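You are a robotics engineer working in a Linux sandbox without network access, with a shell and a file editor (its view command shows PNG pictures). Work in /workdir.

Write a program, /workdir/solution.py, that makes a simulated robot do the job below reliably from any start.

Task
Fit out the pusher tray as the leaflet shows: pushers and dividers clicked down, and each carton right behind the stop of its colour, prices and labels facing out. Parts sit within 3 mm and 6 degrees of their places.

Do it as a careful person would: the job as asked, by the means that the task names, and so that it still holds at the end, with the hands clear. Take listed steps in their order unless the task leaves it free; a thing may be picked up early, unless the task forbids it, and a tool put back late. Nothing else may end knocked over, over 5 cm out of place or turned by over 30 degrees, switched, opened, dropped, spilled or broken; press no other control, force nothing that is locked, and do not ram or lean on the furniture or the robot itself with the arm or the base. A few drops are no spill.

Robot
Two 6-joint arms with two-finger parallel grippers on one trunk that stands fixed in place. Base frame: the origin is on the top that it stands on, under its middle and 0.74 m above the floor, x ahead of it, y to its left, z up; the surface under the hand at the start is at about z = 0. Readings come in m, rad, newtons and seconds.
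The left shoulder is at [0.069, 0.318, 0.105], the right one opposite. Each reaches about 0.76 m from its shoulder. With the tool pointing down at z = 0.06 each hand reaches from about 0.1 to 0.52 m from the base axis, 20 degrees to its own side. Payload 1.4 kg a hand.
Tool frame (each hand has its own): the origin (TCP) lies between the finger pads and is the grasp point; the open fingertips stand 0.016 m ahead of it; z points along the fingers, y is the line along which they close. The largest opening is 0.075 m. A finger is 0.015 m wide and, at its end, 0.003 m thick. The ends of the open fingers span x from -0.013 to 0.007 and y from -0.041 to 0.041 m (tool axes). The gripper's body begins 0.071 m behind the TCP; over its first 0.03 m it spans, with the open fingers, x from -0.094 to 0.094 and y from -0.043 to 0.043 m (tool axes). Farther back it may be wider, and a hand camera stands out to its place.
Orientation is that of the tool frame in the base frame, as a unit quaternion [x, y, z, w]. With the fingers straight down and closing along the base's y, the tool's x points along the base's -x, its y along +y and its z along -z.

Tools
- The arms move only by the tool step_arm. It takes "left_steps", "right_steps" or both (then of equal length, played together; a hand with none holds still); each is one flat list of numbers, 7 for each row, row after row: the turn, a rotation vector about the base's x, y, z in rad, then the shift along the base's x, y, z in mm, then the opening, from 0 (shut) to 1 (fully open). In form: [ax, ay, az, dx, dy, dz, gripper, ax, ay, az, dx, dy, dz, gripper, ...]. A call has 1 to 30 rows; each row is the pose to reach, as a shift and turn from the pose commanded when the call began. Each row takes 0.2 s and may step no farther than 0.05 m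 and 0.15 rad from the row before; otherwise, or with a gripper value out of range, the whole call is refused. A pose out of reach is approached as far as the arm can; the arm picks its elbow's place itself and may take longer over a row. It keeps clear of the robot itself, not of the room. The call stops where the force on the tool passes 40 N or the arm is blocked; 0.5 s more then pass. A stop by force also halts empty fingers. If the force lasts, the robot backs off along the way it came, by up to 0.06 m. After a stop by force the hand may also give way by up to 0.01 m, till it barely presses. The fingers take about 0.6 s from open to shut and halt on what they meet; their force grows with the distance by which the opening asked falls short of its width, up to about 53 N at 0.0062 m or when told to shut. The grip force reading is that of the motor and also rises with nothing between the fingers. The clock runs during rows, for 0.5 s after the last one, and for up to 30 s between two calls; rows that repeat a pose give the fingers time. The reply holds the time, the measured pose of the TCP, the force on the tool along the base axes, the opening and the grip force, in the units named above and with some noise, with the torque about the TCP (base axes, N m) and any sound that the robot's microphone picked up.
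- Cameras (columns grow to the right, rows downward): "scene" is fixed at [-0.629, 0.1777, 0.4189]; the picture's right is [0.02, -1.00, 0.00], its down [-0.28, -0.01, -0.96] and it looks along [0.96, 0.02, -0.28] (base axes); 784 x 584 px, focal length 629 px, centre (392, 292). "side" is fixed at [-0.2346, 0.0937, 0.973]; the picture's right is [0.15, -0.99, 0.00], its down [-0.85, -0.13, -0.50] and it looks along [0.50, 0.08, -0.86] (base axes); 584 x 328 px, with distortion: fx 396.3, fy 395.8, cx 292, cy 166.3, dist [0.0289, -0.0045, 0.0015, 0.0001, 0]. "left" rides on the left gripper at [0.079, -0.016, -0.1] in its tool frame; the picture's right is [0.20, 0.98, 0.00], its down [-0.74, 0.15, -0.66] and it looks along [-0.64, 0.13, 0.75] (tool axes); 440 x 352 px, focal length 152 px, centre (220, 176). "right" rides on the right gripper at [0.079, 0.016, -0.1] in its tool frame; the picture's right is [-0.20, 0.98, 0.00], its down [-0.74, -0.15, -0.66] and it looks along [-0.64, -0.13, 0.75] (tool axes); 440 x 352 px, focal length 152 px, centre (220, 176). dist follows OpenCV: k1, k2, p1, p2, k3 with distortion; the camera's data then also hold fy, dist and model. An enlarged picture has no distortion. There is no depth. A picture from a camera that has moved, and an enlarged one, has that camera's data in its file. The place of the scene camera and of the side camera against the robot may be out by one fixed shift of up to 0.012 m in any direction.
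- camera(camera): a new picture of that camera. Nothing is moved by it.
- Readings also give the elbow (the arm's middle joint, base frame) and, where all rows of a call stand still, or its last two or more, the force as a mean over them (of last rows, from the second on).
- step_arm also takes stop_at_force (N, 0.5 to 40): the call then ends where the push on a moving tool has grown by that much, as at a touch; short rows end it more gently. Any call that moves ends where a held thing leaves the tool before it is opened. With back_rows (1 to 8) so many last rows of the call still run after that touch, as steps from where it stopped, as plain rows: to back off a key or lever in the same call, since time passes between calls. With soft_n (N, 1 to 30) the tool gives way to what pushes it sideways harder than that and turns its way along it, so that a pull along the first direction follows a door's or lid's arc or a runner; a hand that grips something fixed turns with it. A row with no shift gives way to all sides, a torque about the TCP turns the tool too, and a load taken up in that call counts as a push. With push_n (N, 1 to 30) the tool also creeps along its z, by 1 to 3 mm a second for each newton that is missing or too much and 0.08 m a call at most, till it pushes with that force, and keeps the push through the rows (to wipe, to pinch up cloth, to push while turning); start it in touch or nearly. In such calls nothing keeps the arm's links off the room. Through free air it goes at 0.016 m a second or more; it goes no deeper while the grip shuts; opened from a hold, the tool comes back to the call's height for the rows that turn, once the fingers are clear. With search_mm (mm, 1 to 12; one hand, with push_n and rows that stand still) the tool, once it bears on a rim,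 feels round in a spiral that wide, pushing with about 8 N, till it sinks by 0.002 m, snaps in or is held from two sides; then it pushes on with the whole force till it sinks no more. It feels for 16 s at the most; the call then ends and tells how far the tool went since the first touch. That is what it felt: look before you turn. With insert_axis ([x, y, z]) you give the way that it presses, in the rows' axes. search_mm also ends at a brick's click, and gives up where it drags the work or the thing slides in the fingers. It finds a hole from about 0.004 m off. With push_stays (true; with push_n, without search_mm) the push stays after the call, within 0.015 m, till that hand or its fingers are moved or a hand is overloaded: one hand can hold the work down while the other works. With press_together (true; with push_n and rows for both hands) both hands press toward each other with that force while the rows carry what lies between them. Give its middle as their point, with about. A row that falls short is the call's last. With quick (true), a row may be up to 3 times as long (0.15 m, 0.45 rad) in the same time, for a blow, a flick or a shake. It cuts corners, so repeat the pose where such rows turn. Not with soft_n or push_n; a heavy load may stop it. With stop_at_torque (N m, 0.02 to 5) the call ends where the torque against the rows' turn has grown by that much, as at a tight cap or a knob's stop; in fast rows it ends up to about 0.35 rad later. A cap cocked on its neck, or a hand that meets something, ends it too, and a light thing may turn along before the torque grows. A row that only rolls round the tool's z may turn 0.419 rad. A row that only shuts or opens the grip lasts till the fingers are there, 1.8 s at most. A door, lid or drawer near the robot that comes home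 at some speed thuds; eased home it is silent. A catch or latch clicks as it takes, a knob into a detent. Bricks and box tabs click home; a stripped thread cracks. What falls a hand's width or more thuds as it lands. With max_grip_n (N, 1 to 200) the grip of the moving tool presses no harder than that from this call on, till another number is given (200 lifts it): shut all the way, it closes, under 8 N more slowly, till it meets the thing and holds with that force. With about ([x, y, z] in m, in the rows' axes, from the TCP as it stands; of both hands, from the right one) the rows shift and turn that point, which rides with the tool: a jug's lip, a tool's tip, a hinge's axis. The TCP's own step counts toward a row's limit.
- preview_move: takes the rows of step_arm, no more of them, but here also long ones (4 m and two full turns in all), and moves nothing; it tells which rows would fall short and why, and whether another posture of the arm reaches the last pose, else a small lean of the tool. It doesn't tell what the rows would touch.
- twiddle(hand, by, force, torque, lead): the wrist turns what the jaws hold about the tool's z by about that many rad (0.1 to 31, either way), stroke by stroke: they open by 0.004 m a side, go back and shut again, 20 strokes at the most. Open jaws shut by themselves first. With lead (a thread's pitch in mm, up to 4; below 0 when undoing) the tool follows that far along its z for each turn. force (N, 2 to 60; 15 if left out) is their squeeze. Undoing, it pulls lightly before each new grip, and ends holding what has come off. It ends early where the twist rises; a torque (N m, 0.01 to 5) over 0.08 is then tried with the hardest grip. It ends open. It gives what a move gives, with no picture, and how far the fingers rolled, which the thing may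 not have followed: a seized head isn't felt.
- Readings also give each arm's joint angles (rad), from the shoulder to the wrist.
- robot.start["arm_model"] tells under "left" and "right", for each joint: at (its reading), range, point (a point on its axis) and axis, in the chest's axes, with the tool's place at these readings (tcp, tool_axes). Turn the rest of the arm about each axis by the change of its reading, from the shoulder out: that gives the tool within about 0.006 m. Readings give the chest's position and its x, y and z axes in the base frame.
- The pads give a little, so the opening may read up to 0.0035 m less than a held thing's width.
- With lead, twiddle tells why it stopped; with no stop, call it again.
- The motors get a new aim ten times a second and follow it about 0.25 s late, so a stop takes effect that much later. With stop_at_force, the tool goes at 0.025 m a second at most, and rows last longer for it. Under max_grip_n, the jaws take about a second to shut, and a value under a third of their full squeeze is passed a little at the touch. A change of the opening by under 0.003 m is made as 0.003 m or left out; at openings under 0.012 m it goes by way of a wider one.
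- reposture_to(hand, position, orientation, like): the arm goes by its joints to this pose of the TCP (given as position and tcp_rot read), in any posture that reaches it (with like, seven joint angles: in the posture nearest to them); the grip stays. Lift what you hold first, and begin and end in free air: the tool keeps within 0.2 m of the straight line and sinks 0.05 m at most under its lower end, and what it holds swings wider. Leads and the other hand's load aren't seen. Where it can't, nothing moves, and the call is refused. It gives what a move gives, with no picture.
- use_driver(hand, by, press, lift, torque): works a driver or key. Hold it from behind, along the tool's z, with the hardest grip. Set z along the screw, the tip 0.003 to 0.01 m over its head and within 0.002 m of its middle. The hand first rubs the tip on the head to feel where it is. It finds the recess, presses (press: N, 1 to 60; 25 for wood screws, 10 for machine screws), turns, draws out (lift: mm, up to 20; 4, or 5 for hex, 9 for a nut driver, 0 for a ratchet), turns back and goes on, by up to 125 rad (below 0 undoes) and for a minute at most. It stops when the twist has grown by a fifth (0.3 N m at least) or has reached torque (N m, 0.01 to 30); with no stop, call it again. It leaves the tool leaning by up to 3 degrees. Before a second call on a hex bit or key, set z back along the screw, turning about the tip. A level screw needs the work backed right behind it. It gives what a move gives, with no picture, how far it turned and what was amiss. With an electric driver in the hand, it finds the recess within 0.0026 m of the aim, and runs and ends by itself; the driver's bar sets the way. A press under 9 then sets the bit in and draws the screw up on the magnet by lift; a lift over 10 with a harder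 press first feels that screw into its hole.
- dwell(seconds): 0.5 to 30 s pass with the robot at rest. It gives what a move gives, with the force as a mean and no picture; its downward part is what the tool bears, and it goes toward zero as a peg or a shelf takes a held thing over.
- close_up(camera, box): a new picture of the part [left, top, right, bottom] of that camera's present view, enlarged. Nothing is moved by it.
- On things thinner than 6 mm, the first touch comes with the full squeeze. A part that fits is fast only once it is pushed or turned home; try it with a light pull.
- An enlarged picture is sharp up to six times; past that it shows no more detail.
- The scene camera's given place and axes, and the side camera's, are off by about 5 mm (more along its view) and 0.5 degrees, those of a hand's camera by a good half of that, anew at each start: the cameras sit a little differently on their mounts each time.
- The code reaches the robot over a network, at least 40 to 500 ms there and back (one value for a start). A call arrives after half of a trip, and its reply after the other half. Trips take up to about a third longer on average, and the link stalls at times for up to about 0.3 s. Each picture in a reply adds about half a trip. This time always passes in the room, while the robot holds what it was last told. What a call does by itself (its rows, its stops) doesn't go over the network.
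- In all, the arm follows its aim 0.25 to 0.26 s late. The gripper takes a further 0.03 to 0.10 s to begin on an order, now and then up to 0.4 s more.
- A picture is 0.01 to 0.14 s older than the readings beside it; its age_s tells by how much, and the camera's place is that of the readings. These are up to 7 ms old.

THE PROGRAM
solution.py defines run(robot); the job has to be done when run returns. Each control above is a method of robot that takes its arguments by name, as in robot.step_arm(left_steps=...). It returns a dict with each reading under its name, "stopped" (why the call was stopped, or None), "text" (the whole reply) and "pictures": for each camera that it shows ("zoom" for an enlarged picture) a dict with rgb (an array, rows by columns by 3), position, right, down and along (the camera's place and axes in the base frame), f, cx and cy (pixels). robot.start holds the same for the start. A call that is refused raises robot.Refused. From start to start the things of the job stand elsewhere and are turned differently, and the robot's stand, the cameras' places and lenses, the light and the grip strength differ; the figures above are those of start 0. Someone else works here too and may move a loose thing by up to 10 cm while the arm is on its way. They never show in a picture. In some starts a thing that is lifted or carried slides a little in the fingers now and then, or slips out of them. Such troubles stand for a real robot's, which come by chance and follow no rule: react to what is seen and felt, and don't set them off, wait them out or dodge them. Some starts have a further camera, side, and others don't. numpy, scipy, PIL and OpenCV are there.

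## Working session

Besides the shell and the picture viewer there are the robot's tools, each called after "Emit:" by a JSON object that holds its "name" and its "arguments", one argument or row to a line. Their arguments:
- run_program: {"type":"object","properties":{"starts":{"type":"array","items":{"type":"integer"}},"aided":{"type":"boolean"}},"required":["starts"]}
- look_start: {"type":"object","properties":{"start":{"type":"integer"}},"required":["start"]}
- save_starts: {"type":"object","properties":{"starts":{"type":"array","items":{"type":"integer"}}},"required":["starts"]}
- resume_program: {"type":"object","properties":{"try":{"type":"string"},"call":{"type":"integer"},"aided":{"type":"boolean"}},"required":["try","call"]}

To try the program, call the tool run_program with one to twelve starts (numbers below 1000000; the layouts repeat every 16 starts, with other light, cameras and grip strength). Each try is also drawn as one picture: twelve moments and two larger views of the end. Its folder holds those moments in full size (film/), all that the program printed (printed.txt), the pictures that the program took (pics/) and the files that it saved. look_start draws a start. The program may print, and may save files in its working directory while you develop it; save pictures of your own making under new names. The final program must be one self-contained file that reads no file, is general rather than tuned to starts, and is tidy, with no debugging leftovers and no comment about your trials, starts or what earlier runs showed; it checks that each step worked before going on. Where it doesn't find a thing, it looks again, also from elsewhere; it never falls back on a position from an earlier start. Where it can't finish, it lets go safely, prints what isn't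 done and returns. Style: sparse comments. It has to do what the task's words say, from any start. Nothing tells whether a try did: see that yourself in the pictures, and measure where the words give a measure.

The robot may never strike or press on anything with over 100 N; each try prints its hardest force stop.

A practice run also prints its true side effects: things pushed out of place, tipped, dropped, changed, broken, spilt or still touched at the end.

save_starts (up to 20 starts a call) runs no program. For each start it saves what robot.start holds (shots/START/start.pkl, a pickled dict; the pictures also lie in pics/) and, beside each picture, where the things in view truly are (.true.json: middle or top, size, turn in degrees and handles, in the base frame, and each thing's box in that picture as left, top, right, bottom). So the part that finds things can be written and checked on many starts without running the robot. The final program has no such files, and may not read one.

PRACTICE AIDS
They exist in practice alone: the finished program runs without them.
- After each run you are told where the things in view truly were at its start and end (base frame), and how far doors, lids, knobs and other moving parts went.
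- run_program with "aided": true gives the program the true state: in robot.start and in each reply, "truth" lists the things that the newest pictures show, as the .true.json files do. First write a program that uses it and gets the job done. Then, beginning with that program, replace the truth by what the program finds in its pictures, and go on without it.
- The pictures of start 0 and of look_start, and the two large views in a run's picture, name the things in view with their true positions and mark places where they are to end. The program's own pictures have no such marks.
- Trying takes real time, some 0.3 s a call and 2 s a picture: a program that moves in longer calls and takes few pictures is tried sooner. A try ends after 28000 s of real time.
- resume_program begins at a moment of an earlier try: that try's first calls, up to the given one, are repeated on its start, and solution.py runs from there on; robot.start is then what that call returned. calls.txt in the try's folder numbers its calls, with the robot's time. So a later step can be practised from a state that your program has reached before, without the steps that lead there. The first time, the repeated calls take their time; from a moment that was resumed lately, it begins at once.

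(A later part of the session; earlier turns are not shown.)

Emit:
{"name": "run_program", "arguments": {
  "starts": [32,33,34],
  "aided": true
}}

```text
start 32: the program ran to its end; ended at 1136 s after 419 calls; force stops 0; side effects: divider is still touched; picture: runs/019_start32/film.png
truly, at the start (base frame, m): shelf tray middle [0.368, 0.171, 0.013], turned -138.0 degrees; red lane stop middle [0.373, 0.401, 0.034], turned -116.0 degrees; hot spice carton middle [0.167, 0.055, 0.048], turned -142.0 degrees; green lane stop middle [0.44, 0.542, 0.034], turned -116.0 degrees; stew spice carton middle [0.187, 0.228, 0.048], turned -158.0 degrees; blue lane stop middle [0.406, 0.471, 0.034], turned -116.0 degrees; fish spice carton middle [0.065, 0.117, 0.048], turned -157.0 degrees; pusher track middle [0.256, -0.171, 0.017], turned -144.0 degrees; pusher track middle [0.275, -0.059, 0.017], turned -128.0 degrees; pusher track middle [0.299, 0.027, 0.017], turned 43.0 degrees; shelf divider middle [0.548, 0.233, 0.026], turned -145.0 degrees; shelf divider middle [0.579, 0.287, 0.026], turned -131.0 degrees; shelf divider middle [0.586, 0.341, 0.026], turned -137.0 degrees; shelf divider middle [0.661, 0.371, 0.026], turned -149.0 degrees; pusher paddle middle [0.28, -0.204, 0.033], slid to 0.0002 (shut 0.0, open 0.114); pusher paddle middle [0.308, -0.084, 0.033], slid to 0.0002 (shut 0.0, open 0.114)
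truly, at the end (base frame, m): shelf tray middle [0.331, 0.165, 0.013], turned -139.0 degrees; red lane stop middle [0.373, 0.401, 0.034], turned -116.0 degrees; hot spice carton middle [0.167, 0.055, 0.048], turned -142.0 degrees; green lane stop middle [0.44, 0.542, 0.034], turned -116.0 degrees; stew spice carton middle [0.187, 0.228, 0.048], turned -158.0 degrees; blue lane stop middle [0.406, 0.471, 0.034], turned -116.0 degrees; fish spice carton middle [0.065, 0.117, 0.048], turned -157.0 degrees; pusher track middle [0.34, 0.168, 0.029], turned -139.0 degrees; pusher track middle [0.292, 0.125, 0.03], turned -138.0 degrees; pusher track middle [0.382, 0.205, 0.029], turned -139.0 degrees; shelf divider middle [0.305, 0.106, 0.142], turned -138.0 degrees; shelf divider middle [0.579, 0.287, 0.026], turned -131.0 degrees; shelf divider middle [0.586, 0.341, 0.026], turned -137.0 degrees; shelf divider middle [0.661, 0.371, 0.026], turned -149.0 degrees; pusher paddle middle [0.32, 0.094, 0.045], slid to 0.0002 (shut 0.0, open 0.114); pusher paddle middle [0.367, 0.137, 0.045], slid to 0.0002 (shut 0.0, open 0.114)
truly, parts that move: pusher paddle slides from 0 (shut) to 114 (open) mm: 0.2 at the start, 0.2 to 0.2 on the way, 0.2 at the end
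Trying again: something is in the way of the left hand.
Trying again: the tray is not made out.
halted

start 33: the program ran to its end; ended at 687 s after 427 calls; force stops 0; side effects: none; picture: runs/019_start33/film.png
truly, at the start (base frame, m): shelf tray middle [0.293, 0.296, 0.013], turned -96.0 degrees; red lane stop middle [0.244, 0.515, 0.034], turned -95.0 degrees; hot spice carton middle [0.156, -0.062, 0.048], turned -83.0 degrees; green lane stop middle [0.258, 0.67, 0.034], turned -95.0 degrees; stew spice carton middle [0.189, 0.134, 0.048], turned -72.0 degrees; blue lane stop middle [0.251, 0.593, 0.034], turned -95.0 degrees; fish spice carton middle [0.107, 0.142, 0.048], turned -149.0 degrees; pusher track middle [0.48, 0.287, 0.017], turned 156.0 degrees; pusher track middle [0.358, 0.105, 0.017], turned -102.0 degrees; pusher track middle [0.513, -0.063, 0.017], turned -175.0 degrees; shelf divider middle [0.409, 0.444, 0.026], turned -91.0 degrees; shelf divider middle [0.424, 0.507, 0.026], turned -81.0 degrees; shelf divider middle [0.487, 0.562, 0.026], turned -85.0 degrees; shelf divider middle [0.508, 0.613, 0.026], turned -84.0 degrees; stop holder middle [0.251, 0.593, 0.012], turned -95.0 degrees; pusher paddle middle [0.517, -0.104, 0.033], slid to 0.0002 (shut 0.0, open 0.114)
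truly, at the end (base frame, m): shelf tray middle [0.293, 0.296, 0.013], turned -96.0 degrees; red lane stop middle [0.244, 0.515, 0.034], turned -95.0 degrees; hot spice carton middle [0.156, -0.062, 0.048], turned -83.0 degrees; green lane stop middle [0.258, 0.67, 0.034], turned -95.0 degrees; stew spice carton middle [0.189, 0.134, 0.048], turned -72.0 degrees; blue lane stop middle [0.251, 0.593, 0.034], turned -95.0 degrees; fish spice carton middle [0.107, 0.142, 0.048], turned -149.0 degrees; pusher track middle [0.291, 0.24, 0.029], turned -96.0 degrees; pusher track middle [0.297, 0.304, 0.029], turned -96.0 degrees; pusher track middle [0.22, 0.027, 0.017], turned -87.0 degrees; shelf divider middle [0.409, 0.444, 0.026], turned -91.0 degrees; shelf divider middle [0.424, 0.507, 0.026], turned -81.0 degrees; shelf divider middle [0.487, 0.562, 0.026], turned -85.0 degrees; shelf divider middle [0.508, 0.613, 0.026], turned -84.0 degrees; stop holder middle [0.251, 0.593, 0.012], turned -95.0 degrees; pusher paddle middle [0.339, 0.3, 0.045], slid to 0.0002 (shut 0.0, open 0.114)
truly, parts that move: pusher paddle slides from 0 (shut) to 114 (open) mm: 0.2 at the start, 0.2 to 0.2 on the way, 0.2 at the end
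Trying again: the pusher is not where it was.
Trying again: the pusher is not where it was.
halted

start 34: the program ran to its end; ended at 1348 s after 496 calls; force stops 0; side effects: none; picture: runs/019_start34/film.png
truly, at the start (base frame, m): shelf tray middle [0.421, 0.23, 0.013], turned -138.0 degrees; red lane stop middle [0.351, 0.427, 0.034], turned -136.0 degrees; hot spice carton middle [0.222, 0.106, 0.048], turned -142.0 degrees; green lane stop middle [0.464, 0.534, 0.034], turned -136.0 degrees; stew spice carton middle [0.224, 0.242, 0.048], turned -46.0 degrees; blue lane stop middle [0.407, 0.48, 0.034], turned -136.0 degrees; fish spice carton middle [0.133, 0.176, 0.048], turned -118.0 degrees; pusher track middle [0.358, 0.065, 0.017], turned -133.0 degrees; pusher track middle [0.313, -0.018, 0.017], turned -124.0 degrees; pusher track middle [0.23, -0.147, 0.017], turned -133.0 degrees; shelf divider middle [0.585, 0.279, 0.026], turned -141.0 degrees; shelf divider middle [0.624, 0.318, 0.026], turned -134.0 degrees; shelf divider middle [0.61, 0.391, 0.026], turned -139.0 degrees; shelf divider middle [0.665, 0.473, 0.026], turned -170.0 degrees; pusher paddle middle [0.26, -0.175, 0.033], slid to 0.0002 (shut 0.0, open 0.114); pusher paddle middle [0.348, -0.041, 0.033], slid to 0.0002 (shut 0.0, open 0.114)
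truly, at the end (base frame, m): shelf tray middle [0.418, 0.235, 0.013], turned -136.0 degrees; red lane stop middle [0.351, 0.427, 0.034], turned -136.0 degrees; hot spice carton middle [0.222, 0.106, 0.048], turned -142.0 degrees; green lane stop middle [0.464, 0.534, 0.034], turned -136.0 degrees; stew spice carton middle [0.224, 0.242, 0.048], turned -46.0 degrees; blue lane stop middle [0.407, 0.48, 0.034], turned -136.0 degrees; fish spice carton middle [0.133, 0.176, 0.048], turned -118.0 degrees; pusher track middle [0.467, 0.277, 0.029], turned -136.0 degrees; pusher track middle [0.381, 0.193, 0.029], turned -136.0 degrees; pusher track middle [0.427, 0.238, 0.029], turned -136.0 degrees; shelf divider middle [0.485, 0.295, 0.038], turned -136.0 degrees; shelf divider middle [0.624, 0.318, 0.026], turned -134.0 degrees; shelf divider middle [0.61, 0.391, 0.026], turned -139.0 degrees; shelf divider middle [0.665, 0.473, 0.026], turned -170.0 degrees; pusher paddle middle [0.496, 0.247, 0.045], slid to 0.0002 (shut 0.0, open 0.114); pusher paddle middle [0.455, 0.208, 0.045], slid to 0.0002 (shut 0.0, open 0.114)
truly, parts that move: pusher paddle slides from 0 (shut) to 114 (open) mm: 0.2 at the start, 0.2 to 0.2 on the way, 0.2 at the end
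Trying again: the divider does not go in.
Trying again: the divider does not sit right.
halted
```

```bash
cd /workdir/runs/019_start32; cut -c1-150 log.txt | awk '/missing/{f=1} f' | grep -v "review" | tail -n 125
```

```text
 634 c248    push 0.005 [-1.2  0.1  1.9] [0.  0.  2.5] False
 651 c258    tray 0.81 342 [ 1.1 -0.2 -0.5 -0.2 -0.1 -0. ]
 651 c258    seated? pusher 0.69 0.69 238 [ 0.5 -0.4  2.5 -0.5  0.3 -0.2]
 660 c260    settle 1 [ 0.6  0.  -1.4  0.3  0.   0.1]
 665 c261    press 0.016 [-1.8 -0.2 -0.5] [1.3 0.  5.9] False
 668 c262    press 0.022 [-2.2 -0.6 -0.8] [-0.6  1.4 12.8] False
 671 c263    press 0.027999999999999997 [-2.4 -0.4 -0.9] [ 0.4  1.8 14.9] False
 674 c264    reply left [-0.4  2.7 17.4] None heard: snap
 674 c264    press 0.033999999999999996 [-2.5 -0.1 -1.7] [-0.4  2.7 17.4] True
 680 c266 CK
 683 c266 STEP pusher [300.3  24.8   0. ] 5.1 r[0,65,28 w25 t0]table l[0,63,28 w25 t15] 0
 696 c272    confirm pusher 0.62 104 [-0.9  0.5  1.3 -0.2  0.  -0.1]
 700 c273    settle 0 [ 0.4 -1.3  0.6 -0.6  0.5 -0. ]
 704 c274    creep [-0.7 -5.7 -4.9] [-1.3  0.7  0.2] lag [-0.7 -5.7 -4.9] [0.2 0.5 0. ]
 706 c275    creep [ 0.3  3.8 -0.8] [ 0.5 -0.1 -0.1] lag [-0.3 -1.8 -5.8] [ 0.8  0.2 -0.1]
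 708 c276    creep [ 0.2 -1.  -2.9] [-0.2  0.1  0.1] lag [-0.1 -2.8 -8.7] [ 0.   1.5 -0.7]
 710 c277    shut gap 25.3 [0.5 1.1 0.9]
 722 c280    grip 0.57 50 [ 1.2 -0.1  1.9 -0.1 -0.7  0.2] gap 25.3
 722 c280 CK
 723 c280 STEP pusher held 3.8 r[0,64,23 w25 t1]table l[0,63,28 w25 t15] 0
 742 c284    grip 0.76 50 [ 0.2 -0.2 -0.6  0.   1.1  0.3] gap 25.1
 750 c285    settle 0 [-0.1  0.6 -0.2  0.4 -0.6  0.2]
 756 c286    creep [-2.4 -2.2 -1.9] [ 0.9 -0.3  0.1] lag [-2.4 -2.2 -1.9] [ 0.1 -0.2 -0.6]
 759 c287    creep [-0.1 -1.  -1.2] [-0.1  0.  -0.1] lag [-2.5 -3.2 -3.2] [ 0.4  0.8 -1.7]
 762 c288    creep [2.3 2.  3.1] [-0.9  0.2 -0.1] lag [-0.2 -1.2 -0.1] [-0.7  0.3 -0.9]
 776 c293 CK
 776 c293 STEP pusher [ 139.  -109.1    0. ] 0.8 l[0,63,28 w25 t15] 0
 786 c299    confirm pusher 0.83 142 [ 0.4 -0.1  7.   0.6 -0.4  0.1]
 798 c302    settle 2 [ 1.2  0.1  0.6 -0.1  0.2 -0.1]
 802 c303    creep [-0.1  1.5 -0.8] [ 0.1  0.3 -0.1] lag [-0.1  1.5 -0.8] [ 0.4 -4.7  0.8]
 804 c304    creep [ 1.  -1.6  1.4] [ 0.  -0.5  0.1] lag [ 0.9 -0.1  0.6] [ 0.4 -2.   0.4]
 806 c305    creep [ 0.6  0.7 -1. ] [-0.   0.1  0.1] lag [ 1.5  0.6 -0.4] [ 0.8  0.5 -0.1]
 808 c306    shut gap 25.3 [ 0.2 -0.6 -0.3]
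 820 c309    grip 0.78 65 [0.6 1.  2.7 0.4 0.7 0.1] gap 25.1
 820 c309 CK
 820 c309 STEP pusher held 1.8 l[-1,63,26 w25 t14] 0
 832 c313    grip 0.83 185 [-0.6  0.1  0.8  0.3  0.4 -0.1] gap 25.1
 833 c313    tray 0.89 73 [ 2.5 -0.  -0.2  0.1  0.1 -0.1]
 856 c316    settle 2 [-2.1  0.8 -2.6 -0.2 -0.3  0.1]
 858 c318    grip 0.82 188 [-0.   0.1  0.3 -0.   0.2 -0.1] gap 25.1
 858 c318    tray 0.90 76 [ 2.5 -0.1 -0.1  0.1  0.1 -0.2]
 866 c319    settle 0 [ 0.6  0.5 -0.4 -0.1 -0.  -0.1]
 870 c320    creep [-1.1 -0.5  3. ] [-0.2  0.  -0.1] lag [-1.1 -0.5  3. ] [ 2.2 -0.5  0.7]
 873 c321    creep [ 0.1 -0.5  0.9] [ 0.  -0.4  0.2] lag [-1.  -1.   3.9] [-1.3  0.5 -0.7]
 876 c322    creep [0.8 0.7 1.7] [-0.1 -0.3  0.2] lag [-0.2 -0.3  5.6] [-1.6  1.2  0. ]
 882 c323    push 0.005 [-0.4 -0.7  1.4] [0.1 0.7 3.9] False
 899 c333    tray 0.84 269 [ 0.5 -0.6 -0.8 -0.1  0.1 -0. ]
 899 c333    seated? pusher 0.67 0.67 237 [ 0.6 -0.1  2.5 -0.7  0.5 -0.3]
 904 c334    settle 0 [ 0.4 -0.3 -2.3 -0.3  0.1  0.1]
 908 c335    press 0.016 [-0.8 -0.3 -0.6] [ 2.1 -0.8  8.6] False
 911 c336    press 0.022 [-0.9 -0.3 -0.9] [-0.3  0.7 11. ] False
 915 c337    press 0.027999999999999997 [-1.1  0.1 -1.2] [ 0.8  0.5 13.3] False
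 918 c338    reply left [ 0.8  1.2 16.7] None 
 918 c338    press 0.033999999999999996 [-1.2 -0.3 -1.3] [ 0.8  1.2 16.7] False
 921 c339    reply left [ 0.4  0.8 18.2] None heard: snap
 921 c339    press 0.039999999999999994 [-1.1  0.3 -2.1] [ 0.4  0.8 18.2] True
 927 c341 CK
 928 c341 STEP divider [550.5 231.1   0. ] 1.1 l[0,-27,42 w3 t15] 0
 934 c345    confirm divider 0.74 135 [-0.2 -1.5 -0.3 -0.   0.3  0.1]
 942 c347    settle 1 [-0.2  0.3  0.5 -0.1 -0.1 -0. ]
 946 c348    creep [-1.6 -0.8 -3.6] [0.7 0.4 0.1] lag [-1.6 -0.8 -3.6] [ 3.3 -0.8  0.8]
 948 c349    creep [ 2.4  0.3 -2.3] [-0.1 -0.1  0.1] lag [ 0.9 -0.6 -5.9] [ 1.9  0.9 -1.2]
 950 c350    creep [-0.5 -0.8 -2.2] [ 0.   0.1 -0. ] lag [ 0.4 -1.3 -8. ] [ 2.1 -0.1 -0.6]
 952 c351    shut gap 2.2 [ 2.7 -0.5  0.5]
 963 c354    grip 0.63 31 [ 0.5  0.4 -0.4  0.1  0.4  0.1] gap 2.2
 963 c354 CK
 963 c354 STEP divider held 0.2 l[-0,-28,40 w3 t15] 0
 971 c359    grip 0.79 144 [-0.5  0.3  1.1 -0.1  0.2 -0. ] gap 2.2
 971 c359    tray 0.83 361 [ 1.8  1.   0.3  0.4 -0.3 -0.2]
 984 c361    settle 1 [ 0.8 -0.3  0.6  0.2  0.1 -0.2]
 987 c364    grip 0.81 138 [-0.   0.3  0.9  0.1 -0.1 -0.1] gap 2.2
 987 c364    tray 0.84 323 [ 1.8  0.6  0.1  0.2 -0.5 -0.2]
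 994 c365    settle 0 [ 0.1  0.3  0.8 -0.1  0.2  0. ]
1006 c367    creep [0.1 0.6 4.7] [-0.2 -0.3  0.1] lag [0.1 0.6 4.7] [0.4 0.6 0.7]
1009 c368    creep [-1.2  0.1 -3.7] [ 0.1 -0.   0. ] lag [-1.   0.7  1. ] [-0.1  0.8 -0.1]
1011 c369    creep [ 0.1 -0.2 -1.8] [ 0.1 -0.2  0. ] lag [-0.9  0.5 -0.8] [-0.3  1.2 -1.4]
1018 c370    settle 0 [ 0.6  0.5 -0.2  0.1 -0.2  0. ]
1020 c373    grip 0.84 125 [-0.1  0.2  0.6 -0.   0.2 -0.2] gap 2.2
1021 c373    tray 0.82 313 [ 1.7  1.3  0.2  0.3 -0.4 -0.1]
1029 c374    settle 0 [-0.  -0.4  0.  -0.1  0.   0.1]
1032 c375    creep [-0.8  0.2  2.3] [0.  0.  0.1] lag [-0.8  0.2  2.3] [-1.5 -0.8  0. ]
1035 c376    creep [ 1.6 -0.1  1.2] [-0.1 -0.2 -0.1] lag [0.8 0.  3.5] [-1.   0.3  0.2]
1038 c377    creep [ 1.9 -1.1 -1.2] [-0.3 -0.4  0. ] lag [ 2.8 -1.1  2.2] [ 0.4 -0.4 -0.7]
1046 c378    push 0.005 [ 2.2 -3.1  5.2] [ 1.2 -0.8  7.6] False
1054 c379    creep [ 0.9 -1.  -2.5] [-0.  -0.1 -0. ] lag [ 0.9 -1.  -2.5] [-1.   0.5 -0.5]
1061 c380    settle 0 [-0.6 -0.1 -0.5 -0.  -0.1 -0. ]
1063 c383    grip 0.85 120 [ 0.   0.  -0.1  0.   1.9  0. ] gap 2.2
1063 c383    tray 0.87 302 [ 2.8  1.3  0.4  0.2 -0.5 -0.3]
1071 c384    settle 0 [ 0.3  0.6  0.1  0.1 -0.1 -0.1]
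1074 c385    creep [-1.  -1.5  2.5] [-0.2  0.   0.3] lag [-1.  -1.5  2.5] [-0.2 -0.4  0.1]
1078 c386    creep [ 0.7  1.  -2.3] [ 0.3 -0.1 -0.4] lag [-0.3 -0.4  0.1] [ 0.2 -0.5  0. ]
1081 c387    creep [-0.6  0.5 -1.5] [0.1 0.3 0.2] lag [-0.9  0.  -1.4] [ 0.   0.7 -0.7]
1086 c388    push 0.005 [-0.4  0.   2.5] [0.  0.  4.5] False
1091 c389    push 0.013000000000000001 [-0.6 -0.4  2.1] [-0.4  1.6 11.3] False
1095 c390    push 0.021 [0.  0.1 1.7] [-0.2  0.4 14.5] False
1100 c391    reply left [-1.2  1.1 20.4] None 
1100 c391    push 0.029 [-0.4 -0.2  1.1] [-1.2  1.1 20.4] False
1104 c392    reply left [-2.8  2.4 25. ] None 
1104 c392    push 0.037 [-0.5 -0.7  0.7] [-2.8  2.4 25. ] False
1119 c394    creep [ 0.9 -0.6 -2.3] [-0.1  0.1  0.1] lag [ 0.9 -0.6 -2.3] [ 0.1  0.3 -2.3]
1126 c395    settle 0 [ 0.  -0.4  0.7 -0.   0.2  0.2]
1128 c398    grip 0.84 119 [-0.3  0.1  0.9  0.  -0.4 -0.1] gap 2.2
1129 c398    tray 0.87 315 [ 2.7  1.5  0.3  0.2 -0.5 -0.3]
1148 c401    settle 2 [-0.9  0.6 -0.2 -0.  -0.3  0. ]
1151 c402    creep [-1.3  1.5  1.9] [-0.2  0.1 -0.1] lag [-1.3  1.5  1.9] [-0.9  0.  -0.8]
1154 c403    creep [-0.2 -1.2  1.3] [ 0.1 -0.1 -0. ] lag [-1.5  0.3  3.2] [-1.9  1.6 -1.1]
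1156 c404    creep [ 1.7 -0.3  0.1] [-0.  -0.2  0. ] lag [0.2 0.  3.4] [ 0.4 -0.3 -0.5]
1163 c405    push 0.005 [-1.2  0.2  2.7] [-0.1 -0.4  6.3] False
1168 c406    push 0.013000000000000001 [-0.8  0.4  2.4] [ 0.5  0.5 13. ] False
1174 c407    reply left [-1.6  0.2 19.6] None 
1174 c407    push 0.021 [-0.5  0.5  1.9] [-1.6  0.2 19.6] False
1179 c408    reply left [-3.2  1.9 23.2] None 
1179 c408    push 0.029 [-0.6  0.   1.7] [-3.2  1.9 23.2] False
1184 c409    reply left [-4.   3.  25.8] None 
1184 c409    push 0.037 [-0.8  0.6 -0.8] [-4.   3.  25.8] False
1196 c410    reply left [-3.4  1.5  4.8] None heard: snap
1204 c411    creep [ -1.1   0.3 -12.7] [-0.1  0.3 -0.3] lag [ -1.1   0.3 -12.7] [ -0.1   0.8 -13.8]
1210 c412    creep [-1.6  1.2 -8. ] [ 0.8  1.3 -0.4] lag [ -2.2   1.1 -20.8] [  1.2   1.  -15.7]
1210 c412 TROUBLE something is in the way of the left hand
1219 c414    reply left [-1.7  0.6 -3.1] None heard: pop, pop
1219 c414 CK
1219 c414 STEP divider held 0.1 l[-1,-26,37 w3 t13] 0
1227 c419    grip 0.69 137 [-0.1 -0.2 -0.6  0.1  2.3  0.2] gap 2.2
1227 c419    tray 0.20 392 [-0.4  1.6  0.9  0.4 -0.1 -1.5]
1227 c419 TROUBLE the tray is not made out
```

```bash
cd /workdir/runs; for s in 32 33 34; do stat -c '%w %y' 019_start$s/log.txt; tail -1 019_start$s/log.txt | cut -c1-60; done; cut -c1-150 019_start33/log.txt | awk '/missing/{f=1} f' | grep -v "review\|creep\|settle\|press" | tail -n 70
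```

```text
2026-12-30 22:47:49.023833467 +0000 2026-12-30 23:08:07.448189874 +0000
1227 c419 TROUBLE the tray is not made out
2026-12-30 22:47:48.543833449 +0000 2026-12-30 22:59:38.128205852 +0000
 717 c427 TROUBLE the pusher is not where it was
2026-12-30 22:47:49.679833491 +0000 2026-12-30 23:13:40.048982059 +0000
1559 c496 TROUBLE the divider does not sit right
 320 c274 missing []
 320 c274 CK
 320 c274 STEP pusher [481.1 285.7   0. ] 0.9 l[0,65,28 w25 t0] 0
 325 c278    confirm pusher 0.68 129 [ 0.4  0.8 -1.3  0.1 -0.4 -0.2]
 356 c287    shut gap 25.2 [-2.5  1.1  0.2]
 368 c290    grip 0.79 57 [-2.3  0.1  1.1 -0.4 -0.   0.5] gap 25.2
 368 c290 CK
 368 c290 STEP pusher held 2.4 l[-0,67,27 w25 t0] 0
 379 c294    grip 0.81 187 [-0.3  0.1  0.8 -0.   0.3 -0.1] gap 25.2
 379 c294    tray 0.89 141 [-1.  -1.5 -0.5 -0.2 -0.1  0.2]
 395 c298    grip 0.82 173 [-0.2  0.1  0.5  0.1  0.2 -0.2] gap 25.2
 395 c298    tray 0.90 139 [ 0.1 -2.1 -0.2 -0.3 -0.1  0.1]
 418 c303    push 0.005 [-0.6 -0.7  2.2] [ 1.8 -1.2  4.7] False
 432 c313    tray 0.85 388 [ 0.  -1.7 -0.2 -0.6 -0.  -0.4]
 432 c313    seated? pusher 0.72 0.72 216 [-0.1 -0.4  2.  -0.7 -0.6  0. ]
 444 c316    reply left [ 0.8 -4.  15.6] None 
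 448 c317    reply left [ 0.7 -3.9 19.8] None heard: snap
 453 c319 CK
 454 c319 STEP pusher [358.3 104.7   0. ] 0.9 l[0,65,28 w25 t0] 0
 460 c323    confirm pusher 0.88 105 [ 0.9 -0.3  1.3 -0.4 -0.5  0.6]
 483 c330    shut gap 25.2 [-2.9  1.3 -0.4]
 496 c333    grip 0.73 60 [-0.4 -0.   1.   0.1  0.  -0.3] gap 25.2
 496 c333 CK
 496 c333 STEP pusher held 1.1 l[0,65,28 w25 t0] 0
 504 c337    grip 0.83 188 [-0.4  0.2  0.8  0.1  0.1 -0. ] gap 25.2
 504 c337    tray 0.89 127 [ 0.1 -1.1 -0.5 -0.4 -0.2 -0.1]
 521 c341    grip 0.83 175 [-0.1  0.   0.3  0.   0.1  0. ] gap 25.2
 521 c341    tray 0.91 119 [-0.2 -1.2  0.3 -0.5 -0.2  0. ]
 556 c348    push 0.005 [-0.4  0.1  1.9] [ 2.  -0.3  5.2] False
 572 c358    tray 0.79 427 [-0.3 -1.6 -0.3 -0.5 -0.2  0.2]
 573 c358    seated? pusher 0.68 0.68 242 [ 0.1 -0.1  2.1 -0.8  0.   0.1]
 588 c362    reply left [ 0.3  5.  18.5] None 
 591 c363    reply left [-0.8  7.3 22.1] None heard: snap
 597 c365 CK
 599 c365 STEP pusher [511.6 -64.4   0. ] 3.9 r[0,65,28 w25 t0]table l[0,65,28 w25 t0] 0
 611 c370    confirm pusher 0.77 99 [-0.9 -1.5 -0.9  0.1 -0.5  0.1]
 628 c375    shut gap 25.2 [-0.5 -1.1  0.3]
 637 c378    grip 0.77 50 [-1.5 -0.   0.9 -0.4  0.3  0.2] gap 25.2
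 637 c378 CK
 638 c378 STEP pusher held 3.9 r[0,67,27 w25 t0]table l[0,65,28 w25 t0] 0
 650 c381    grip 0.77 49 [-0.   0.1  0.1  0.   0.1 -0.4] gap 25.2
 678 c390 CK
 678 c390 STEP pusher [219.2  28.7   0. ] 0.9 l[0,65,28 w25 t0] 0
 687 c395    confirm pusher 0.00 0 [0. 0. 0. 0. 0. 0.]
 687 c395 TROUBLE the pusher is not where it was
 688 c396 CK
 714 c424 find 0 pusher ('0.70', 318, array([219.6,  27.7,   0. ]), array([0., 0., 1.]))
 714 c424 refine pusher [-0.  -0.2  0.   0.   0.   0.1] 9
 714 c424 STEP pusher [220.  28.   0.] 0.9 l[0,63,28 w25 t15] 0
 717 c427    confirm pusher 0.00 0 [0. 0. 0. 0. 0. 0.]
 717 c427 TROUBLE the pusher is not where it was
```

```bash
cd /workdir/runs; cut -c1-150 019_start34/log.txt | awk '/STEP divider/{f=1} f' | grep -v "review\|reply.*None $" | tail -n 100
```

```text
 916 c356    grip 0.81 143 [-0.  -0.1 -0.  -0.   0.   0.1] gap 2.1
 916 c356    tray 0.74 32 [ 1.5  0.9 -0.6  0.   0.1 -0.1]
 934 c359    settle 2 [ 0.3  0.1  0.2 -0.1  0.2 -0.1]
 946 c361    creep [1.4 1.2 4.6] [-0.  -0.4  0. ] lag [1.4 1.2 4.6] [1.1 0.6 0.1]
 949 c362    creep [-0.1 -0.2 -1.7] [ 0.  -0.3  0.2] lag [1.5 0.9 2.8] [-0.2  1.7  0.5]
 951 c363    creep [-2.1 -1.1 -2.2] [ 0.3  0.1 -0.1] lag [-0.6 -0.1  0.6] [ 0.6  0.1 -1.6]
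 969 c366    settle 2 [-0.7  1.1 -1.1 -0.1  0.1 -0.1]
 971 c368    grip 0.85 110 [ 0.2  0.3  0.1 -0.  -0.1 -0.2] gap 2.1
 971 c368    tray 0.76 29 [ 1.1 -0.  -0.5  0.2  0.   0.1]
 984 c370    settle 1 [ 0.5  0.6  0.3 -0.1  0.  -0.1]
 988 c371    creep [-0.2  0.   2.1] [ 0.   0.2 -0.1] lag [-0.2  0.   2. ] [ 1.6  0.3 -0.2]
 990 c372    creep [ 0.1 -0.1 -1.7] [-0.1  0.  -0.1] lag [-0.  -0.   0.3] [ 0.8 -1.2 -1.1]
 993 c373    creep [-0.6 -0.4 -1.3] [ 0.2 -0.1  0.1] lag [-0.6 -0.4 -1. ] [ 1.1 -0.5  0.2]
1000 c374    push 0.005 [ 0.9 -1.6  6.5] [0.3 2.2 3.3] False
1007 c375    creep [-0.1 -0.   0.3] [-0.1 -0.2  0.1] lag [-0.1 -0.   0.3] [-2.  -0.8 -1.6]
1028 c378    settle 2 [ 1.   0.2  0.4 -0.1  0.  -0.1]
1030 c381    grip 0.85 176 [-0.   0.1  0.1  0.   0.1 -0.1] gap 2.1
1030 c381    tray 0.86 67 [ 1.   0.  -0.8  0.3  0.  -0. ]
1049 c384    settle 2 [-0.8  0.2 -1.  -0.  -0.   0. ]
1052 c385    creep [1.  0.5 1.6] [-0.1  0.1  0.1] lag [1.  0.5 1.6] [ 0.8  0.5 -0.4]
1055 c386    creep [-0.3 -0.3 -2. ] [0.1 0.1 0.1] lag [ 0.7  0.3 -0.5] [ 0.1 -0.7 -0.6]
1058 c387    creep [-0.3  0.  -2.1] [ 0.1  0.1 -0.2] lag [ 0.4  0.3 -2.6] [-1.4  0.1 -1.1]
1064 c388    push 0.005 [ 3.5 -3.6  6.1] [1.6 0.7 4. ] False
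1071 c389    creep [-0.7 -0.8 -4. ] [ 0.2 -0.1  0.1] lag [-0.7 -0.8 -4. ] [-1.1 -0.4 -2.2]
1074 c390    creep [1.8 0.3 2.7] [-0.2 -0.3  0.1] lag [ 1.2 -0.6 -1.3] [ 1.2  1.1 -0.3]
1076 c391    creep [0.2 0.3 1. ] [-0.1  0.1 -0.1] lag [ 1.4 -0.3 -0.4] [-0.4 -0.8 -0.7]
1095 c394    settle 2 [ 0.8  0.   1.  -0.1  0.1 -0. ]
1096 c397    grip 0.85 174 [-0.  -0.   0.   0.   0.5  0. ] gap 2.1
1096 c397    tray 0.84 67 [ 1.4  0.3 -0.6  0.3  0.1 -0.1]
1114 c400    settle 2 [ 1.4  1.1  0.3 -0.   0.2 -0.2]
1117 c401    creep [1.1 1.4 2.2] [-0.   0.1  0. ] lag [1.1 1.4 2.2] [ 1.6 -1.   0.9]
1119 c402    creep [-0.4 -0.5 -2.8] [ 0.3  0.  -0.1] lag [ 0.8  0.8 -0.6] [ 0.7 -0.1 -0.4]
1122 c403    creep [-0.2 -1.  -3.3] [0.1 0.3 0.1] lag [ 0.7 -0.2 -3.9] [1.  0.6 0. ]
1127 c404    push 0.005 [-0.5 -0.2  1.4] [-0.3  1.3  2.3] False
1132 c405    push 0.013000000000000001 [-0.6 -0.2  1.1] [-0.4  1.4  5.5] False
1137 c406    push 0.021 [-0.6  0.6  0.7] [-1.4  0.7  7.9] False
1141 c407    push 0.029 [-0.7 -0.7  0.3] [-1.8  0.5 11.8] False
1146 c408    push 0.037 [-0.5 -1.1 -0.6] [-4.5  1.5 14.9] False
1161 c410    creep [ -1.9   0.1 -12.2] [ 0.1  0.9 -0.1] lag [ -1.9   0.1 -12.2] [-1.2 -1.8 -8.9]
1168 c411    creep [4.  0.4 8.1] [-0.5  0.3 -0. ] lag [ 2.5  0.5 -4.3] [ 1.   0.2 -0.8]
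1172 c412    creep [-0.4 -0.3 -0.7] [ 0.3 -0.7  0.1] lag [ 2.1  0.3 -5. ] [-0.6 -0.6 -2.3]
1194 c415    settle 2 [-0.  -0.6  0.3  0.3  0.1  0.1]
1196 c418    grip 0.87 171 [ 0.1  0.1  0.7  0.  -1.3 -0. ] gap 2.1
1196 c418    tray 0.84 55 [ 1.  -2.8 -0.3  0.3  0.3  0.6]
1204 c419    settle 0 [-0.2 -0.7 -0.3  0.1  0.   0.1]
1208 c420    creep [0.5 0.5 3.2] [-0.1 -0.  -0.1] lag [0.5 0.5 3.2] [0.9 0.7 0.1]
1211 c421    creep [ 0.4 -0.  -1.9] [-0.1 -0.2  0.4] lag [0.9 0.5 1.3] [ 0.7 -0.2 -0.5]
1214 c422    creep [-0.1  1.3 -1.5] [-0.3 -0.  -0.1] lag [ 0.8  1.7 -0.2] [-1.5  0.1 -2.6]
1220 c423    push 0.005 [-0.4 -0.4  1.5] [ 0.2  0.3 -0.2] False
1224 c424    push 0.013000000000000001 [ 0.3 -0.7  0.7] [-1.5  0.1  5.4] False
1230 c425    push 0.021 [ 0.3 -0.4  0.2] [-1.5  1.1 10.1] False
1235 c426    push 0.029 [-0.1 -0.5 -0. ] [-2.7  1.4 10.9] False
1240 c427    push 0.037 [-0.1 -0.9 -0.5] [-4.5  2.7 12.8] False
1258 c429    creep [ -1.8   0.7 -12.7] [-0.3  0.9 -0.2] lag [ -1.8   0.7 -12.7] [ -2.4  -2.2 -10. ]
1264 c430    creep [ 4.7  1.1 14.2] [-0.7 -0.2  0.1] lag [3.4 1.9 1.4] [1.7 0.3 0.2]
1269 c431    creep [ 0.4  0.2 -1.5] [ 0.2 -0.8  0.2] lag [ 3.9  2.  -0.1] [ 0.4  0.5 -0.5]
1278 c432    settle 0 [-0.5  0.3 -0.1 -0.1  0.   0. ]
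1279 c435    grip 0.80 181 [ 0.  -0.   0.4  0.  -1.   0. ] gap 2.1
1280 c435    tray 0.35 62 [ 1.2 -1.7 -1.9 -0.   0.   0.3]
1306 c438    settle 2 [ 0.8  0.6  1.  -0.1  0.1 -0.2]
1306 c438 TROUBLE the divider does not go in
1313 c440 CK
1313 c440 STEP divider held 0.7 l[0,5,39 w3 t32] 0
1317 c444    grip 0.77 143 [-0.1 -0.4 -0.2  0.  -0.   0.3] gap 2.1
1318 c444    tray 0.47 29 [ 0.1 -3.  -3.1 -0.2 -0.   0.3]
1338 c447    settle 2 [-1.4  0.6 -2.6 -0.2  0.1 -0.1]
1339 c449    grip 0.81 141 [-0.   0.1 -0.6 -0.1 -0.3 -0. ] gap 2.1
1339 c449    tray 0.69 35 [-2.8 -5.  -0.5 -0.2 -0.5  0.6]
1359 c452    settle 2 [ 2.  -0.4  1.9  0.2  0.4 -0.3]
1372 c454    creep [-2.7 -0.4 -1.8] [ 0.5  0.3 -0.3] lag [-2.7 -0.4 -1.8] [ 0.7  1.2 -1.6]
1375 c455    creep [ 2.4  0.5 -0.6] [-0.4 -0.5  0.2] lag [-0.2  0.2 -2.4] [-0.2 -0.6 -1.7]
1377 c456    creep [0.3 0.3 1.8] [ 0.1 -0.1  0.1] lag [ 0.1  0.5 -0.7] [ 0.3  0.5 -1.2]
1398 c459    settle 2 [ 0.9 -0.5 -0.2  0.1  0.   0. ]
1399 c462    grip 0.82 180 [ 0.1  0.2 -0.   0.  -0.2 -0.2] gap 2.1
1399 c462    tray 0.80 60 [ 1.  -5.7 -1.   0.6  0.3  1.3]
1422 c465    settle 2 [ 3.7  0.1  1.3  0.   0.4 -0.4]
1425 c466    creep [0.2 0.9 2.7] [ 0.1  0.1 -0.2] lag [0.2 0.9 2.7] [ 2.2  0.6 -0.2]
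1427 c467    creep [ 0.8  0.1 -0.2] [-0.1 -0.   0.1] lag [1.1 1.1 2.5] [-0.3 -0.3 -0.3]
1434 c468    push 0.005 [-0.2  0.2  1.2] [0.6 1.3 2.5] False
1439 c469    push 0.013000000000000001 [-0.1  0.   0.7] [-0.8  0.9  7. ] False
1444 c470    push 0.021 [-0.1 -0.4  0.3] [-1.7  1.1 10.7] False
1449 c471    push 0.029 [ 0.1 -0.3 -0.3] [-4.5  0.4 12.2] False
1454 c472    push 0.037 [ 0.2 -0.4 -1. ] [-6.1  2.8 14.8] False
1471 c474    creep [-0.2  0.3 -1.7] [ 0.1 -0.1  0.2] lag [-0.2  0.3 -1.7] [-1.8 -0.1 -1.9]
1485 c476    settle 1 [-0.4  0.  -0.3 -0.  -0.1 -0. ]
1487 c479    grip 0.77 184 [ 0.2  0.2  1.7  0.1 -1.7 -0.1] gap 2.1
1487 c479    tray 0.72 70 [ 1.1 -6.4 -1.2  0.5  0.4  1.4]
1512 c482    settle 2 [-1.5  0.4 -2.8 -0.4 -0.1  0. ]
1515 c483    creep [ 1.5 -0.6  2.7] [-0.2 -0.3  0.7] lag [ 1.5 -0.6  2.7] [-0.6  0.9 -0.2]
1518 c484    creep [ 0.9 -0.1  1. ] [-0.3 -0.2  0. ] lag [ 2.4 -0.8  3.7] [-0.5 -0.1 -0.4]
1521 c485    creep [0.2 0.6 0.6] [-0.4  0.1 -0.2] lag [ 2.7 -0.2  4.2] [ 0.1 -0.4  0.2]
1529 c486    push 0.005 [ 0.2 -0.   1.9] [-0.4 -0.2  2.3] False
1535 c487    push 0.013000000000000001 [-0.   0.4  1.4] [-2.1  2.5  9.3] False
1540 c488    push 0.021 [-0.   0.3  0.9] [-1.8  1.9 13.2] False
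1545 c489    push 0.029 [0.3 0.5 0.4] [-4.2  2.4 15.7] False
1550 c490    reply left [-6.8  2.6 17.9] None heard: snap
1550 c490    push 0.037 [-0.3  0.5 -1. ] [-6.8  2.6 17.9] True
1559 c496    tray 0.56 30 [ 1.5 -0.4 -2.2 -0.3 -0.1  0.3]
1559 c496    seated? divider 0.46 0.64 134 [-2.3 -0.4  5.9  1.   0.9  2. ]
1559 c496 TROUBLE the divider does not sit right
```

```bash
cd /workdir; ls runs; cat src/30_fit.py src/35_adjust.py
```

```text
002_start1
003_start13
003_start7
004_start15
005_start7
006_start0
007_start0
008_start13
009_start13
010_start13
011_start13
012_start13
013_start13
014_start10
014_start3
015_start3
016_start16
016_start17
016_start23
016_start25
016_start26
016_start28
016_start30
016_start31
017_start15
018_start32
019_start32
019_start33
019_start34
# ---------------------------------------------------------------- fitting shapes to pictures

class Picture:
    """One picture, balanced so that the table has its usual colour."""

    def __init__(self, data, table):
        self.f, self.centre, self.table = data['f'], np.array([data['cx'], data['cy']]), table
        self.raw, self.size = data['rgb'], np.array(data['rgb'].shape[1::-1])

    @property
    @lru_cache(maxsize=40)
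    def rgb(self):
        return cv2.GaussianBlur(self.raw * np.float32(TABLE / self.table), (0, 0), 0.7)

    @cached_property
    def stuff(self):
        stuff = classify(cv2.GaussianBlur(self.rgb, (0, 0), 0.7))
        table = np.uint8(stuff == STUFF['table'])
        return stuff * (table == cv2.erode(table, np.ones((5, 5))))

    def pixel(self, X):
        return self.centre + self.f * X[..., :2] / np.maximum(X[..., 2:], 0.005)

    def ray(self, uv):
        return unit(np.concatenate([(uv - self.centre) / self.f, np.ones(uv.shape[:-1] + (1,))], -1))

    def shows(self, X, border=3):
        uv = self.pixel(X)
        return (X[..., 2] > 0.02) & (uv > border).all(-1) & (uv < self.size - border).all(-1)

    def sample(self, uv):
        q = (np.atleast_3d(uv) if uv.ndim == 3 else uv[:, None]).astype(np.float32) - 0.5
        out = cv2.remap(self.rgb, q[..., 0], q[..., 1], cv2.INTER_LINEAR, borderMode=cv2.BORDER_REPLICATE)
        return out if uv.ndim == 3 else out[:, 0]


STUFF = {name: k for k, name in enumerate(('other', 'table', 'grey', 'dark', 'wood', 'red', 'green', 'blue'))}


def classify(rgb):
    r, g, b = np.moveaxis(np.log(rgb + 4), -1, 0)
    light, warm, red = g - np.log(TABLE[1]), g - b, r - g
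    tan = warm + 1.5 * red + 0.08 * light
    tests = {'blue': r - b < -0.15, 'green': red < -0.15, 'red': red > 0.55, 'wood': (red > 0.2) & (tan > 0.68),
             'dark': (light < -0.65) & (tan < 0.4), 'grey': tan < 0.375, 'table': (tan > 0.405) & (tan < 0.68)}
    return np.select(list(tests.values()), [STUFF[name] for name in tests]).astype(np.uint8)


def table_colour(rgb):
    c = cv2.blur(rgb, (5, 5))[::3, ::3].reshape(-1, 3) + 1.0
    warm, red = np.log(c[:, 1] / c[:, 2]), np.log(c[:, 0] / c[:, 1])
    likely = (warm > 0.12) & (warm < 0.7) & (red > -0.08) & (red < 0.33) & (c[:, 1] > 70) & (c[:, 0] < 250)
    if likely.sum() < 50:
        return np.array(TABLE, float)
    c, warm = c[likely], warm[likely]
    keep = (c[:, 1] >= np.percentile(c[:, 1], 45))
    keep &= warm >= np.percentile(warm[keep], 40)
    return np.median(c[keep], axis=0)


def cast(scene, eye, rays):
    """Distance to the first thing along each ray, and the colour to be expected there."""
    depth = np.where(rays[:, 2] < -1e-3, -eye[2] / np.minimum(rays[:, 2], -1e-3), 9.0)
    rgb = np.tile(np.array(TABLE, float), (len(rays), 1))
    for T, shape in scene:
        to = place(T, shape.middle) - eye
        along = rays @ to
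        idx = np.flatnonzero((to @ to - along ** 2 < shape.radius ** 2) & (along > -shape.radius))
        if not len(idx):
            continue
        normals = shape.planes[..., :3].transpose(1, 2, 0)
        height = (place(inv(T), eye) @ normals + shape.planes[..., 3].T).astype(np.float32)[:, None]
        slope = (rays[idx] @ T[:3, :3]).astype(np.float32) @ normals
        t = -height / np.where(slope == 0, np.float32(1e-9), slope)
        entry = np.where(slope < 0, t, -9)
        near, far = entry.max(0), np.where(slope < 0, 9, t).min(0)
        near[(near > far) | (near < 0)] = 99
        k, i = near.argmin(1), np.arange(len(idx))
        hit = near[i, k] < depth[idx]
        k, i = k[hit], i[hit]
        upness = shape.planes[k, entry[:, i, k].argmax(0), :3] @ T[2, :3]
        depth[idx[i]] = near[i, k]
        rgb[idx[i]] = shape.rgb[k] * (0.65 + 0.35 * upness[:, None].clip(-0.3, 1))
    return depth, rgb


def outline(shape, eye, step):
    """Points on the edges that face the eye, about step rad apart, and the edges' directions."""
    e = shape.edges
    n = np.round(np.linalg.norm(unit(e[:, :3] - eye) - unit(e[:, 3:6] - eye), axis=1) / step).clip(1, 80).astype(int)
    k = np.repeat(np.arange(len(e)), n)
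    t = (np.arange(len(k)) - np.repeat(np.cumsum(n) - n, n) + 0.5) / n[k]
    return (k, t) + edge_points(e[k], t, eye)


def edge_points(e, t, eye):
    P = e[:, :3] + t[:, None] * (e[:, 3:6] - e[:, :3])
    view = unit(eye - P)
    a, b = (view * e[:, 6:9]).sum(1), (view * e[:, 9:12]).sum(1)
    crease = (a > 0) & (b > 0)
    wa, wb = np.where(crease, 1, np.abs(b)), np.where(crease, 1, np.abs(a))
    P = P + e[:, 12:] * unit(wa[:, None] * e[:, 6:9] + wb[:, None] * e[:, 9:12])
    return P, unit(e[:, 3:6] - e[:, :3]), (a > 0) | (b > 0), crease


class Edges:
    """The visible edge points of a shape in one picture, and where the picture has them."""

    def __init__(self, pic, C, T, shape, others, step=7):
        self.pic, self.C = pic, C
        M = inv(C) @ T
        k, t, P, D, facing, crease = outline(shape, inv(M)[:3, 3], step / pic.f)
        keep = facing & pic.shows(place(M, P))
        k, t, P, D, crease = k[keep], t[keep], P[keep], D[keep], crease[keep]
        X, D = place(M, P), D @ M[:3, :3].T
        uv = pic.pixel(X)
        normal = unit(pic.pixel(X + 1e-4 * D) - uv)[:, ::-1] * (1, -1)
        scale = np.abs(((pic.pixel(X + 1e-4 * unit(np.cross(X, D))) - uv) * normal).sum(1)) / 1e-4
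        aside = normal * np.maximum(1.2, 1.0 * MM * scale)[:, None]
        rays = pic.ray(np.vstack([uv - aside, uv + aside, uv])) @ C[:3, :3].T
        depth, rgb = cast([(T, shape)] + others, C[:3, 3], rays)
        depth, rgb = depth.reshape(3, -1), np.log(rgb + 10).reshape(3, -1, 3)
        contrast = rgb[1] - rgb[0]
        far = np.linalg.norm(X, axis=1)
        keep = (depth[2] > far - 3 * MM) & (depth.min(0) > far - 20 * MM) & (np.linalg.norm(contrast, axis=1) > 0.1)
        self.k, self.t, self.P, self.normal, self.scale = k[keep], t[keep], P[keep], normal[keep], scale[keep]
        self.contrast, self.trust = contrast[keep], np.where(crease[keep], 0.4, 1.0)

    def search(self, T, reach):
        """Looks across each edge for the step in colour that it should make."""
        uv = self.pic.pixel(place(inv(self.C) @ T, self.P))
        width = np.maximum(1.0, reach * self.scale)
        half = int(min(2.5 * width.max(), 60)) + 3
        s = np.arange(-half, half + 1.0)
        line = uv[:, None] + s[:, None] * self.normal[:, None]
        along = (self.normal[:, ::-1] * (1, -1))[:, None]
        colour = sum(self.pic.sample(line + o * along) for o in (-2, 0, 2)) / 3 + 10
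        change = colour[:, 2:] - colour[:, :-2]
        level = cv2.blur(colour, (7, 1))[:, 1:-1]
        light = self.contrast.mean(1)[:, None]
        step = np.where(np.abs(light) > 0.3, change.mean(2) * np.sign(light), np.abs(change.mean(2)))
        hue = self.contrast - light
        hue = unit(hue) * (np.linalg.norm(hue, axis=1) > 0.08)[:, None]
        step = step + 1.5 * level.mean(2) * ((np.log(colour[:, 2:] / colour[:, :-2])) * hue[:, None]).sum(2)
        strength, s = step / level.mean(2), s[1:-1]
        peak = np.zeros(step.shape, bool)
        peak[:, 1:-1] = (step[:, 1:-1] >= step[:, :-2]) & (step[:, 1:-1] > step[:, 2:])
        merit = peak * strength.clip(0, 0.35) * np.exp(-0.5 * (s / width[:, None]) ** 2)
        i, j = np.arange(len(uv)), merit.argmax(1).clip(1, len(s) - 2)
        a, b, c = step[i, j - 1], step[i, j], step[i, j + 1]
        self.miss = s[j] + (0.5 * (a - c) / np.minimum(a - 2 * b + c, -1e-9)).clip(-0.5, 0.5)
        self.found = uv + self.miss[:, None] * self.normal
        self.clear = ((strength[i, j] - 0.04) / 0.12).clip(0, 1) * peak[i, j]

    def equations(self, T, reach):
        M = inv(self.C) @ T
        X, n = place(M, self.P), self.normal
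        r = ((self.found - self.pic.pixel(X)) * n).sum(1)
        G = np.c_[n, -(n * X[:, :2]).sum(1) / X[:, 2]] * (self.pic.f / X[:, 2:]) @ M[:3, :3]
        J = np.c_[G, np.cross(self.P, G)]
        sd = np.maximum(np.hypot(0.4, 0.15 * MM * self.scale), 0.4 * reach * self.scale)
        w = self.trust * self.clear / sd ** 2 / (1 + (r / sd) ** 2)
        return (J * w[:, None]).T @ J, J.T @ (w * r)

    def agreement(self):
        tolerance = np.hypot(0.8, 0.35 * MM * self.scale)
        return (self.trust * self.clear * np.exp(-0.5 * (self.miss / tolerance) ** 2)).sum(), self.trust.sum()


class Fit:
    """A shape's pose fitted to views [(picture, camera pose, other things in the way)]."""

    def __init__(self, views, shape, T, prior, reaches, step=7):
        mean, info = prior
        self.info, self.edges = np.zeros((6, 6)), []
        built = None
        for reach in np.array(reaches) * MM:
            if built is None or np.abs(place(T, shape.corners) - place(built, shape.corners)).max() > 1.5 * MM:
                built = T
                self.edges = [e for e in (Edges(pic, C, T, shape, others, step) for pic, C, others in views) if len(e.P)]
            if not self.edges:
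                break
            for e in self.edges:
                e.search(T, reach)
            for _ in range(2):
                self.info, g = map(sum, zip(*(e.equations(T, reach) for e in self.edges)))
                T = T @ nudge(np.linalg.solve(0.2 * self.info + info, 0.2 * g + info @ offset(T, mean)))
        for e in self.edges:
            e.search(T, 0.7 * MM)
        self.T = T
        self.hits, self.seen = np.sum([(0, 0)] + [e.agreement() for e in self.edges], axis=0)
        self.score = self.hits / (self.seen + 5)


def belief(T, across, up, tilt, spin):
    """A prior about T with spreads in the base's axes: sideways, upward, tilting and turning."""
    R = np.kron(np.eye(2), T[:3, :3])
    return T, R.T @ np.diag(1 / np.array([across, across, up, tilt, tilt, spin]) ** 2) @ R


# ---------------------------------------------------------------- calibrating the arms from what they see

TRIM_SPREAD = np.r_[[0.7 * DEG] * 3, [2.5 * DEG] * 3, [1 * DEG] * 4, [2 * MM] * 3, [0.3 * DEG] * 3, [15 * MM] * 3]
CAMERA_NOISE = np.diag(np.r_[[0.8 * MM] * 3, [0.17 * DEG] * 3] ** 2)
SHAPE_NOISE = np.diag(np.r_[[0.4 * MM] * 3, [0.2 * DEG] * 3] ** 2)


def twist(D):
    return np.concatenate([D[..., :3, 3], (D[..., [2, 0, 1], [1, 2, 0]] - D[..., [1, 2, 0], [2, 0, 1]]) / 2], -1)


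def adjoint(T):
    A = np.kron(np.eye(2), T[:3, :3])
    A[:3, 3:] = np.cross(T[:3, 3], T[:3, :3].T).T
    return A


def effect(pose_of, trim):
    """How each entry of the trim moves a pose, in that pose's axes."""
    back = inv(pose_of(trim))
    return np.array([twist(back @ pose_of(trim + d)) for d in 1e-5 * np.eye(len(trim))]).T / 1e-5


def trim_prior(arm):
    """The readings' angles may be far off, but their position is nearly right in front of the arm."""
    J = effect(lambda trim: arm.chain(np.array([0, 0.2, 1.6, 1.3, PI / 2, 0]), trim)[3], 0 * arm.trim)[:3]
    return np.diag(TRIM_SPREAD ** -2) + J.T @ J / (5 * MM) ** 2


class Spot:
    """Where a thing rests, until it is next moved."""

    def __init__(self, T):
        self.T = T


class Sighting:
    """A resting thing's pose as fitted to one shot."""

    def __init__(self, shot, spot, fit):
        self.shot, self.spot = shot, spot
        self.M = inv(shot.C) @ fit.T
        self.A = adjoint(inv(self.M))
        self.weight = np.linalg.inv(np.linalg.inv(0.2 * fit.info + np.eye(6)) + SHAPE_NOISE
                                    + self.A @ CAMERA_NOISE @ self.A.T)


def adjust(arms, sightings, rounds=2):
    """Solves for the arms' trims and the places of the things together."""
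    spots = list(dict.fromkeys(s.spot for s in sightings))
    sizes = [len(arm.trim) for arm in arms] + [3] * len(spots)
    column = dict(zip(arms + spots, np.split(np.arange(sum(sizes)), np.cumsum(sizes)[:-1])))
    prior = block_diag(*map(trim_prior, arms), np.eye(3 * len(spots)))
    for _ in range(rounds):
        H, g = prior.copy(), prior @ np.concatenate([arm.trim for arm in arms] + [np.zeros(3 * len(spots))])
        cameras = {shot: shot.C for shot in dict.fromkeys(s.shot for s in sightings)}
        for s in sightings:
            T = s.spot.T
            r = twist(inv(T) @ cameras[s.shot] @ s.M)
            J = np.c_[s.A @ s.shot.effect, -block_diag(T[:2, :3].T, T[2:3, :3].T)]
            s.misfit = r @ s.weight @ r
            W = s.weight / (1 + s.misfit / 12)
            i = np.r_[column[s.shot.arm], column[s.spot]]
            H[np.ix_(i, i)] += J.T @ W @ J
            g[i] += J.T @ W @ r
        spread = np.linalg.inv(H)
        d = -spread @ g
        for arm in arms:
            arm.trim, arm.doubt = arm.trim + d[column[arm]], spread[np.ix_(column[arm], column[arm])]
        for spot in spots:
            x, y, a = d[column[spot]]
            spot.T = frame(spot.T[:3, 3] + (x, y, 0), rotm((0, 0, a)) @ spot.T[:3, :3])
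```

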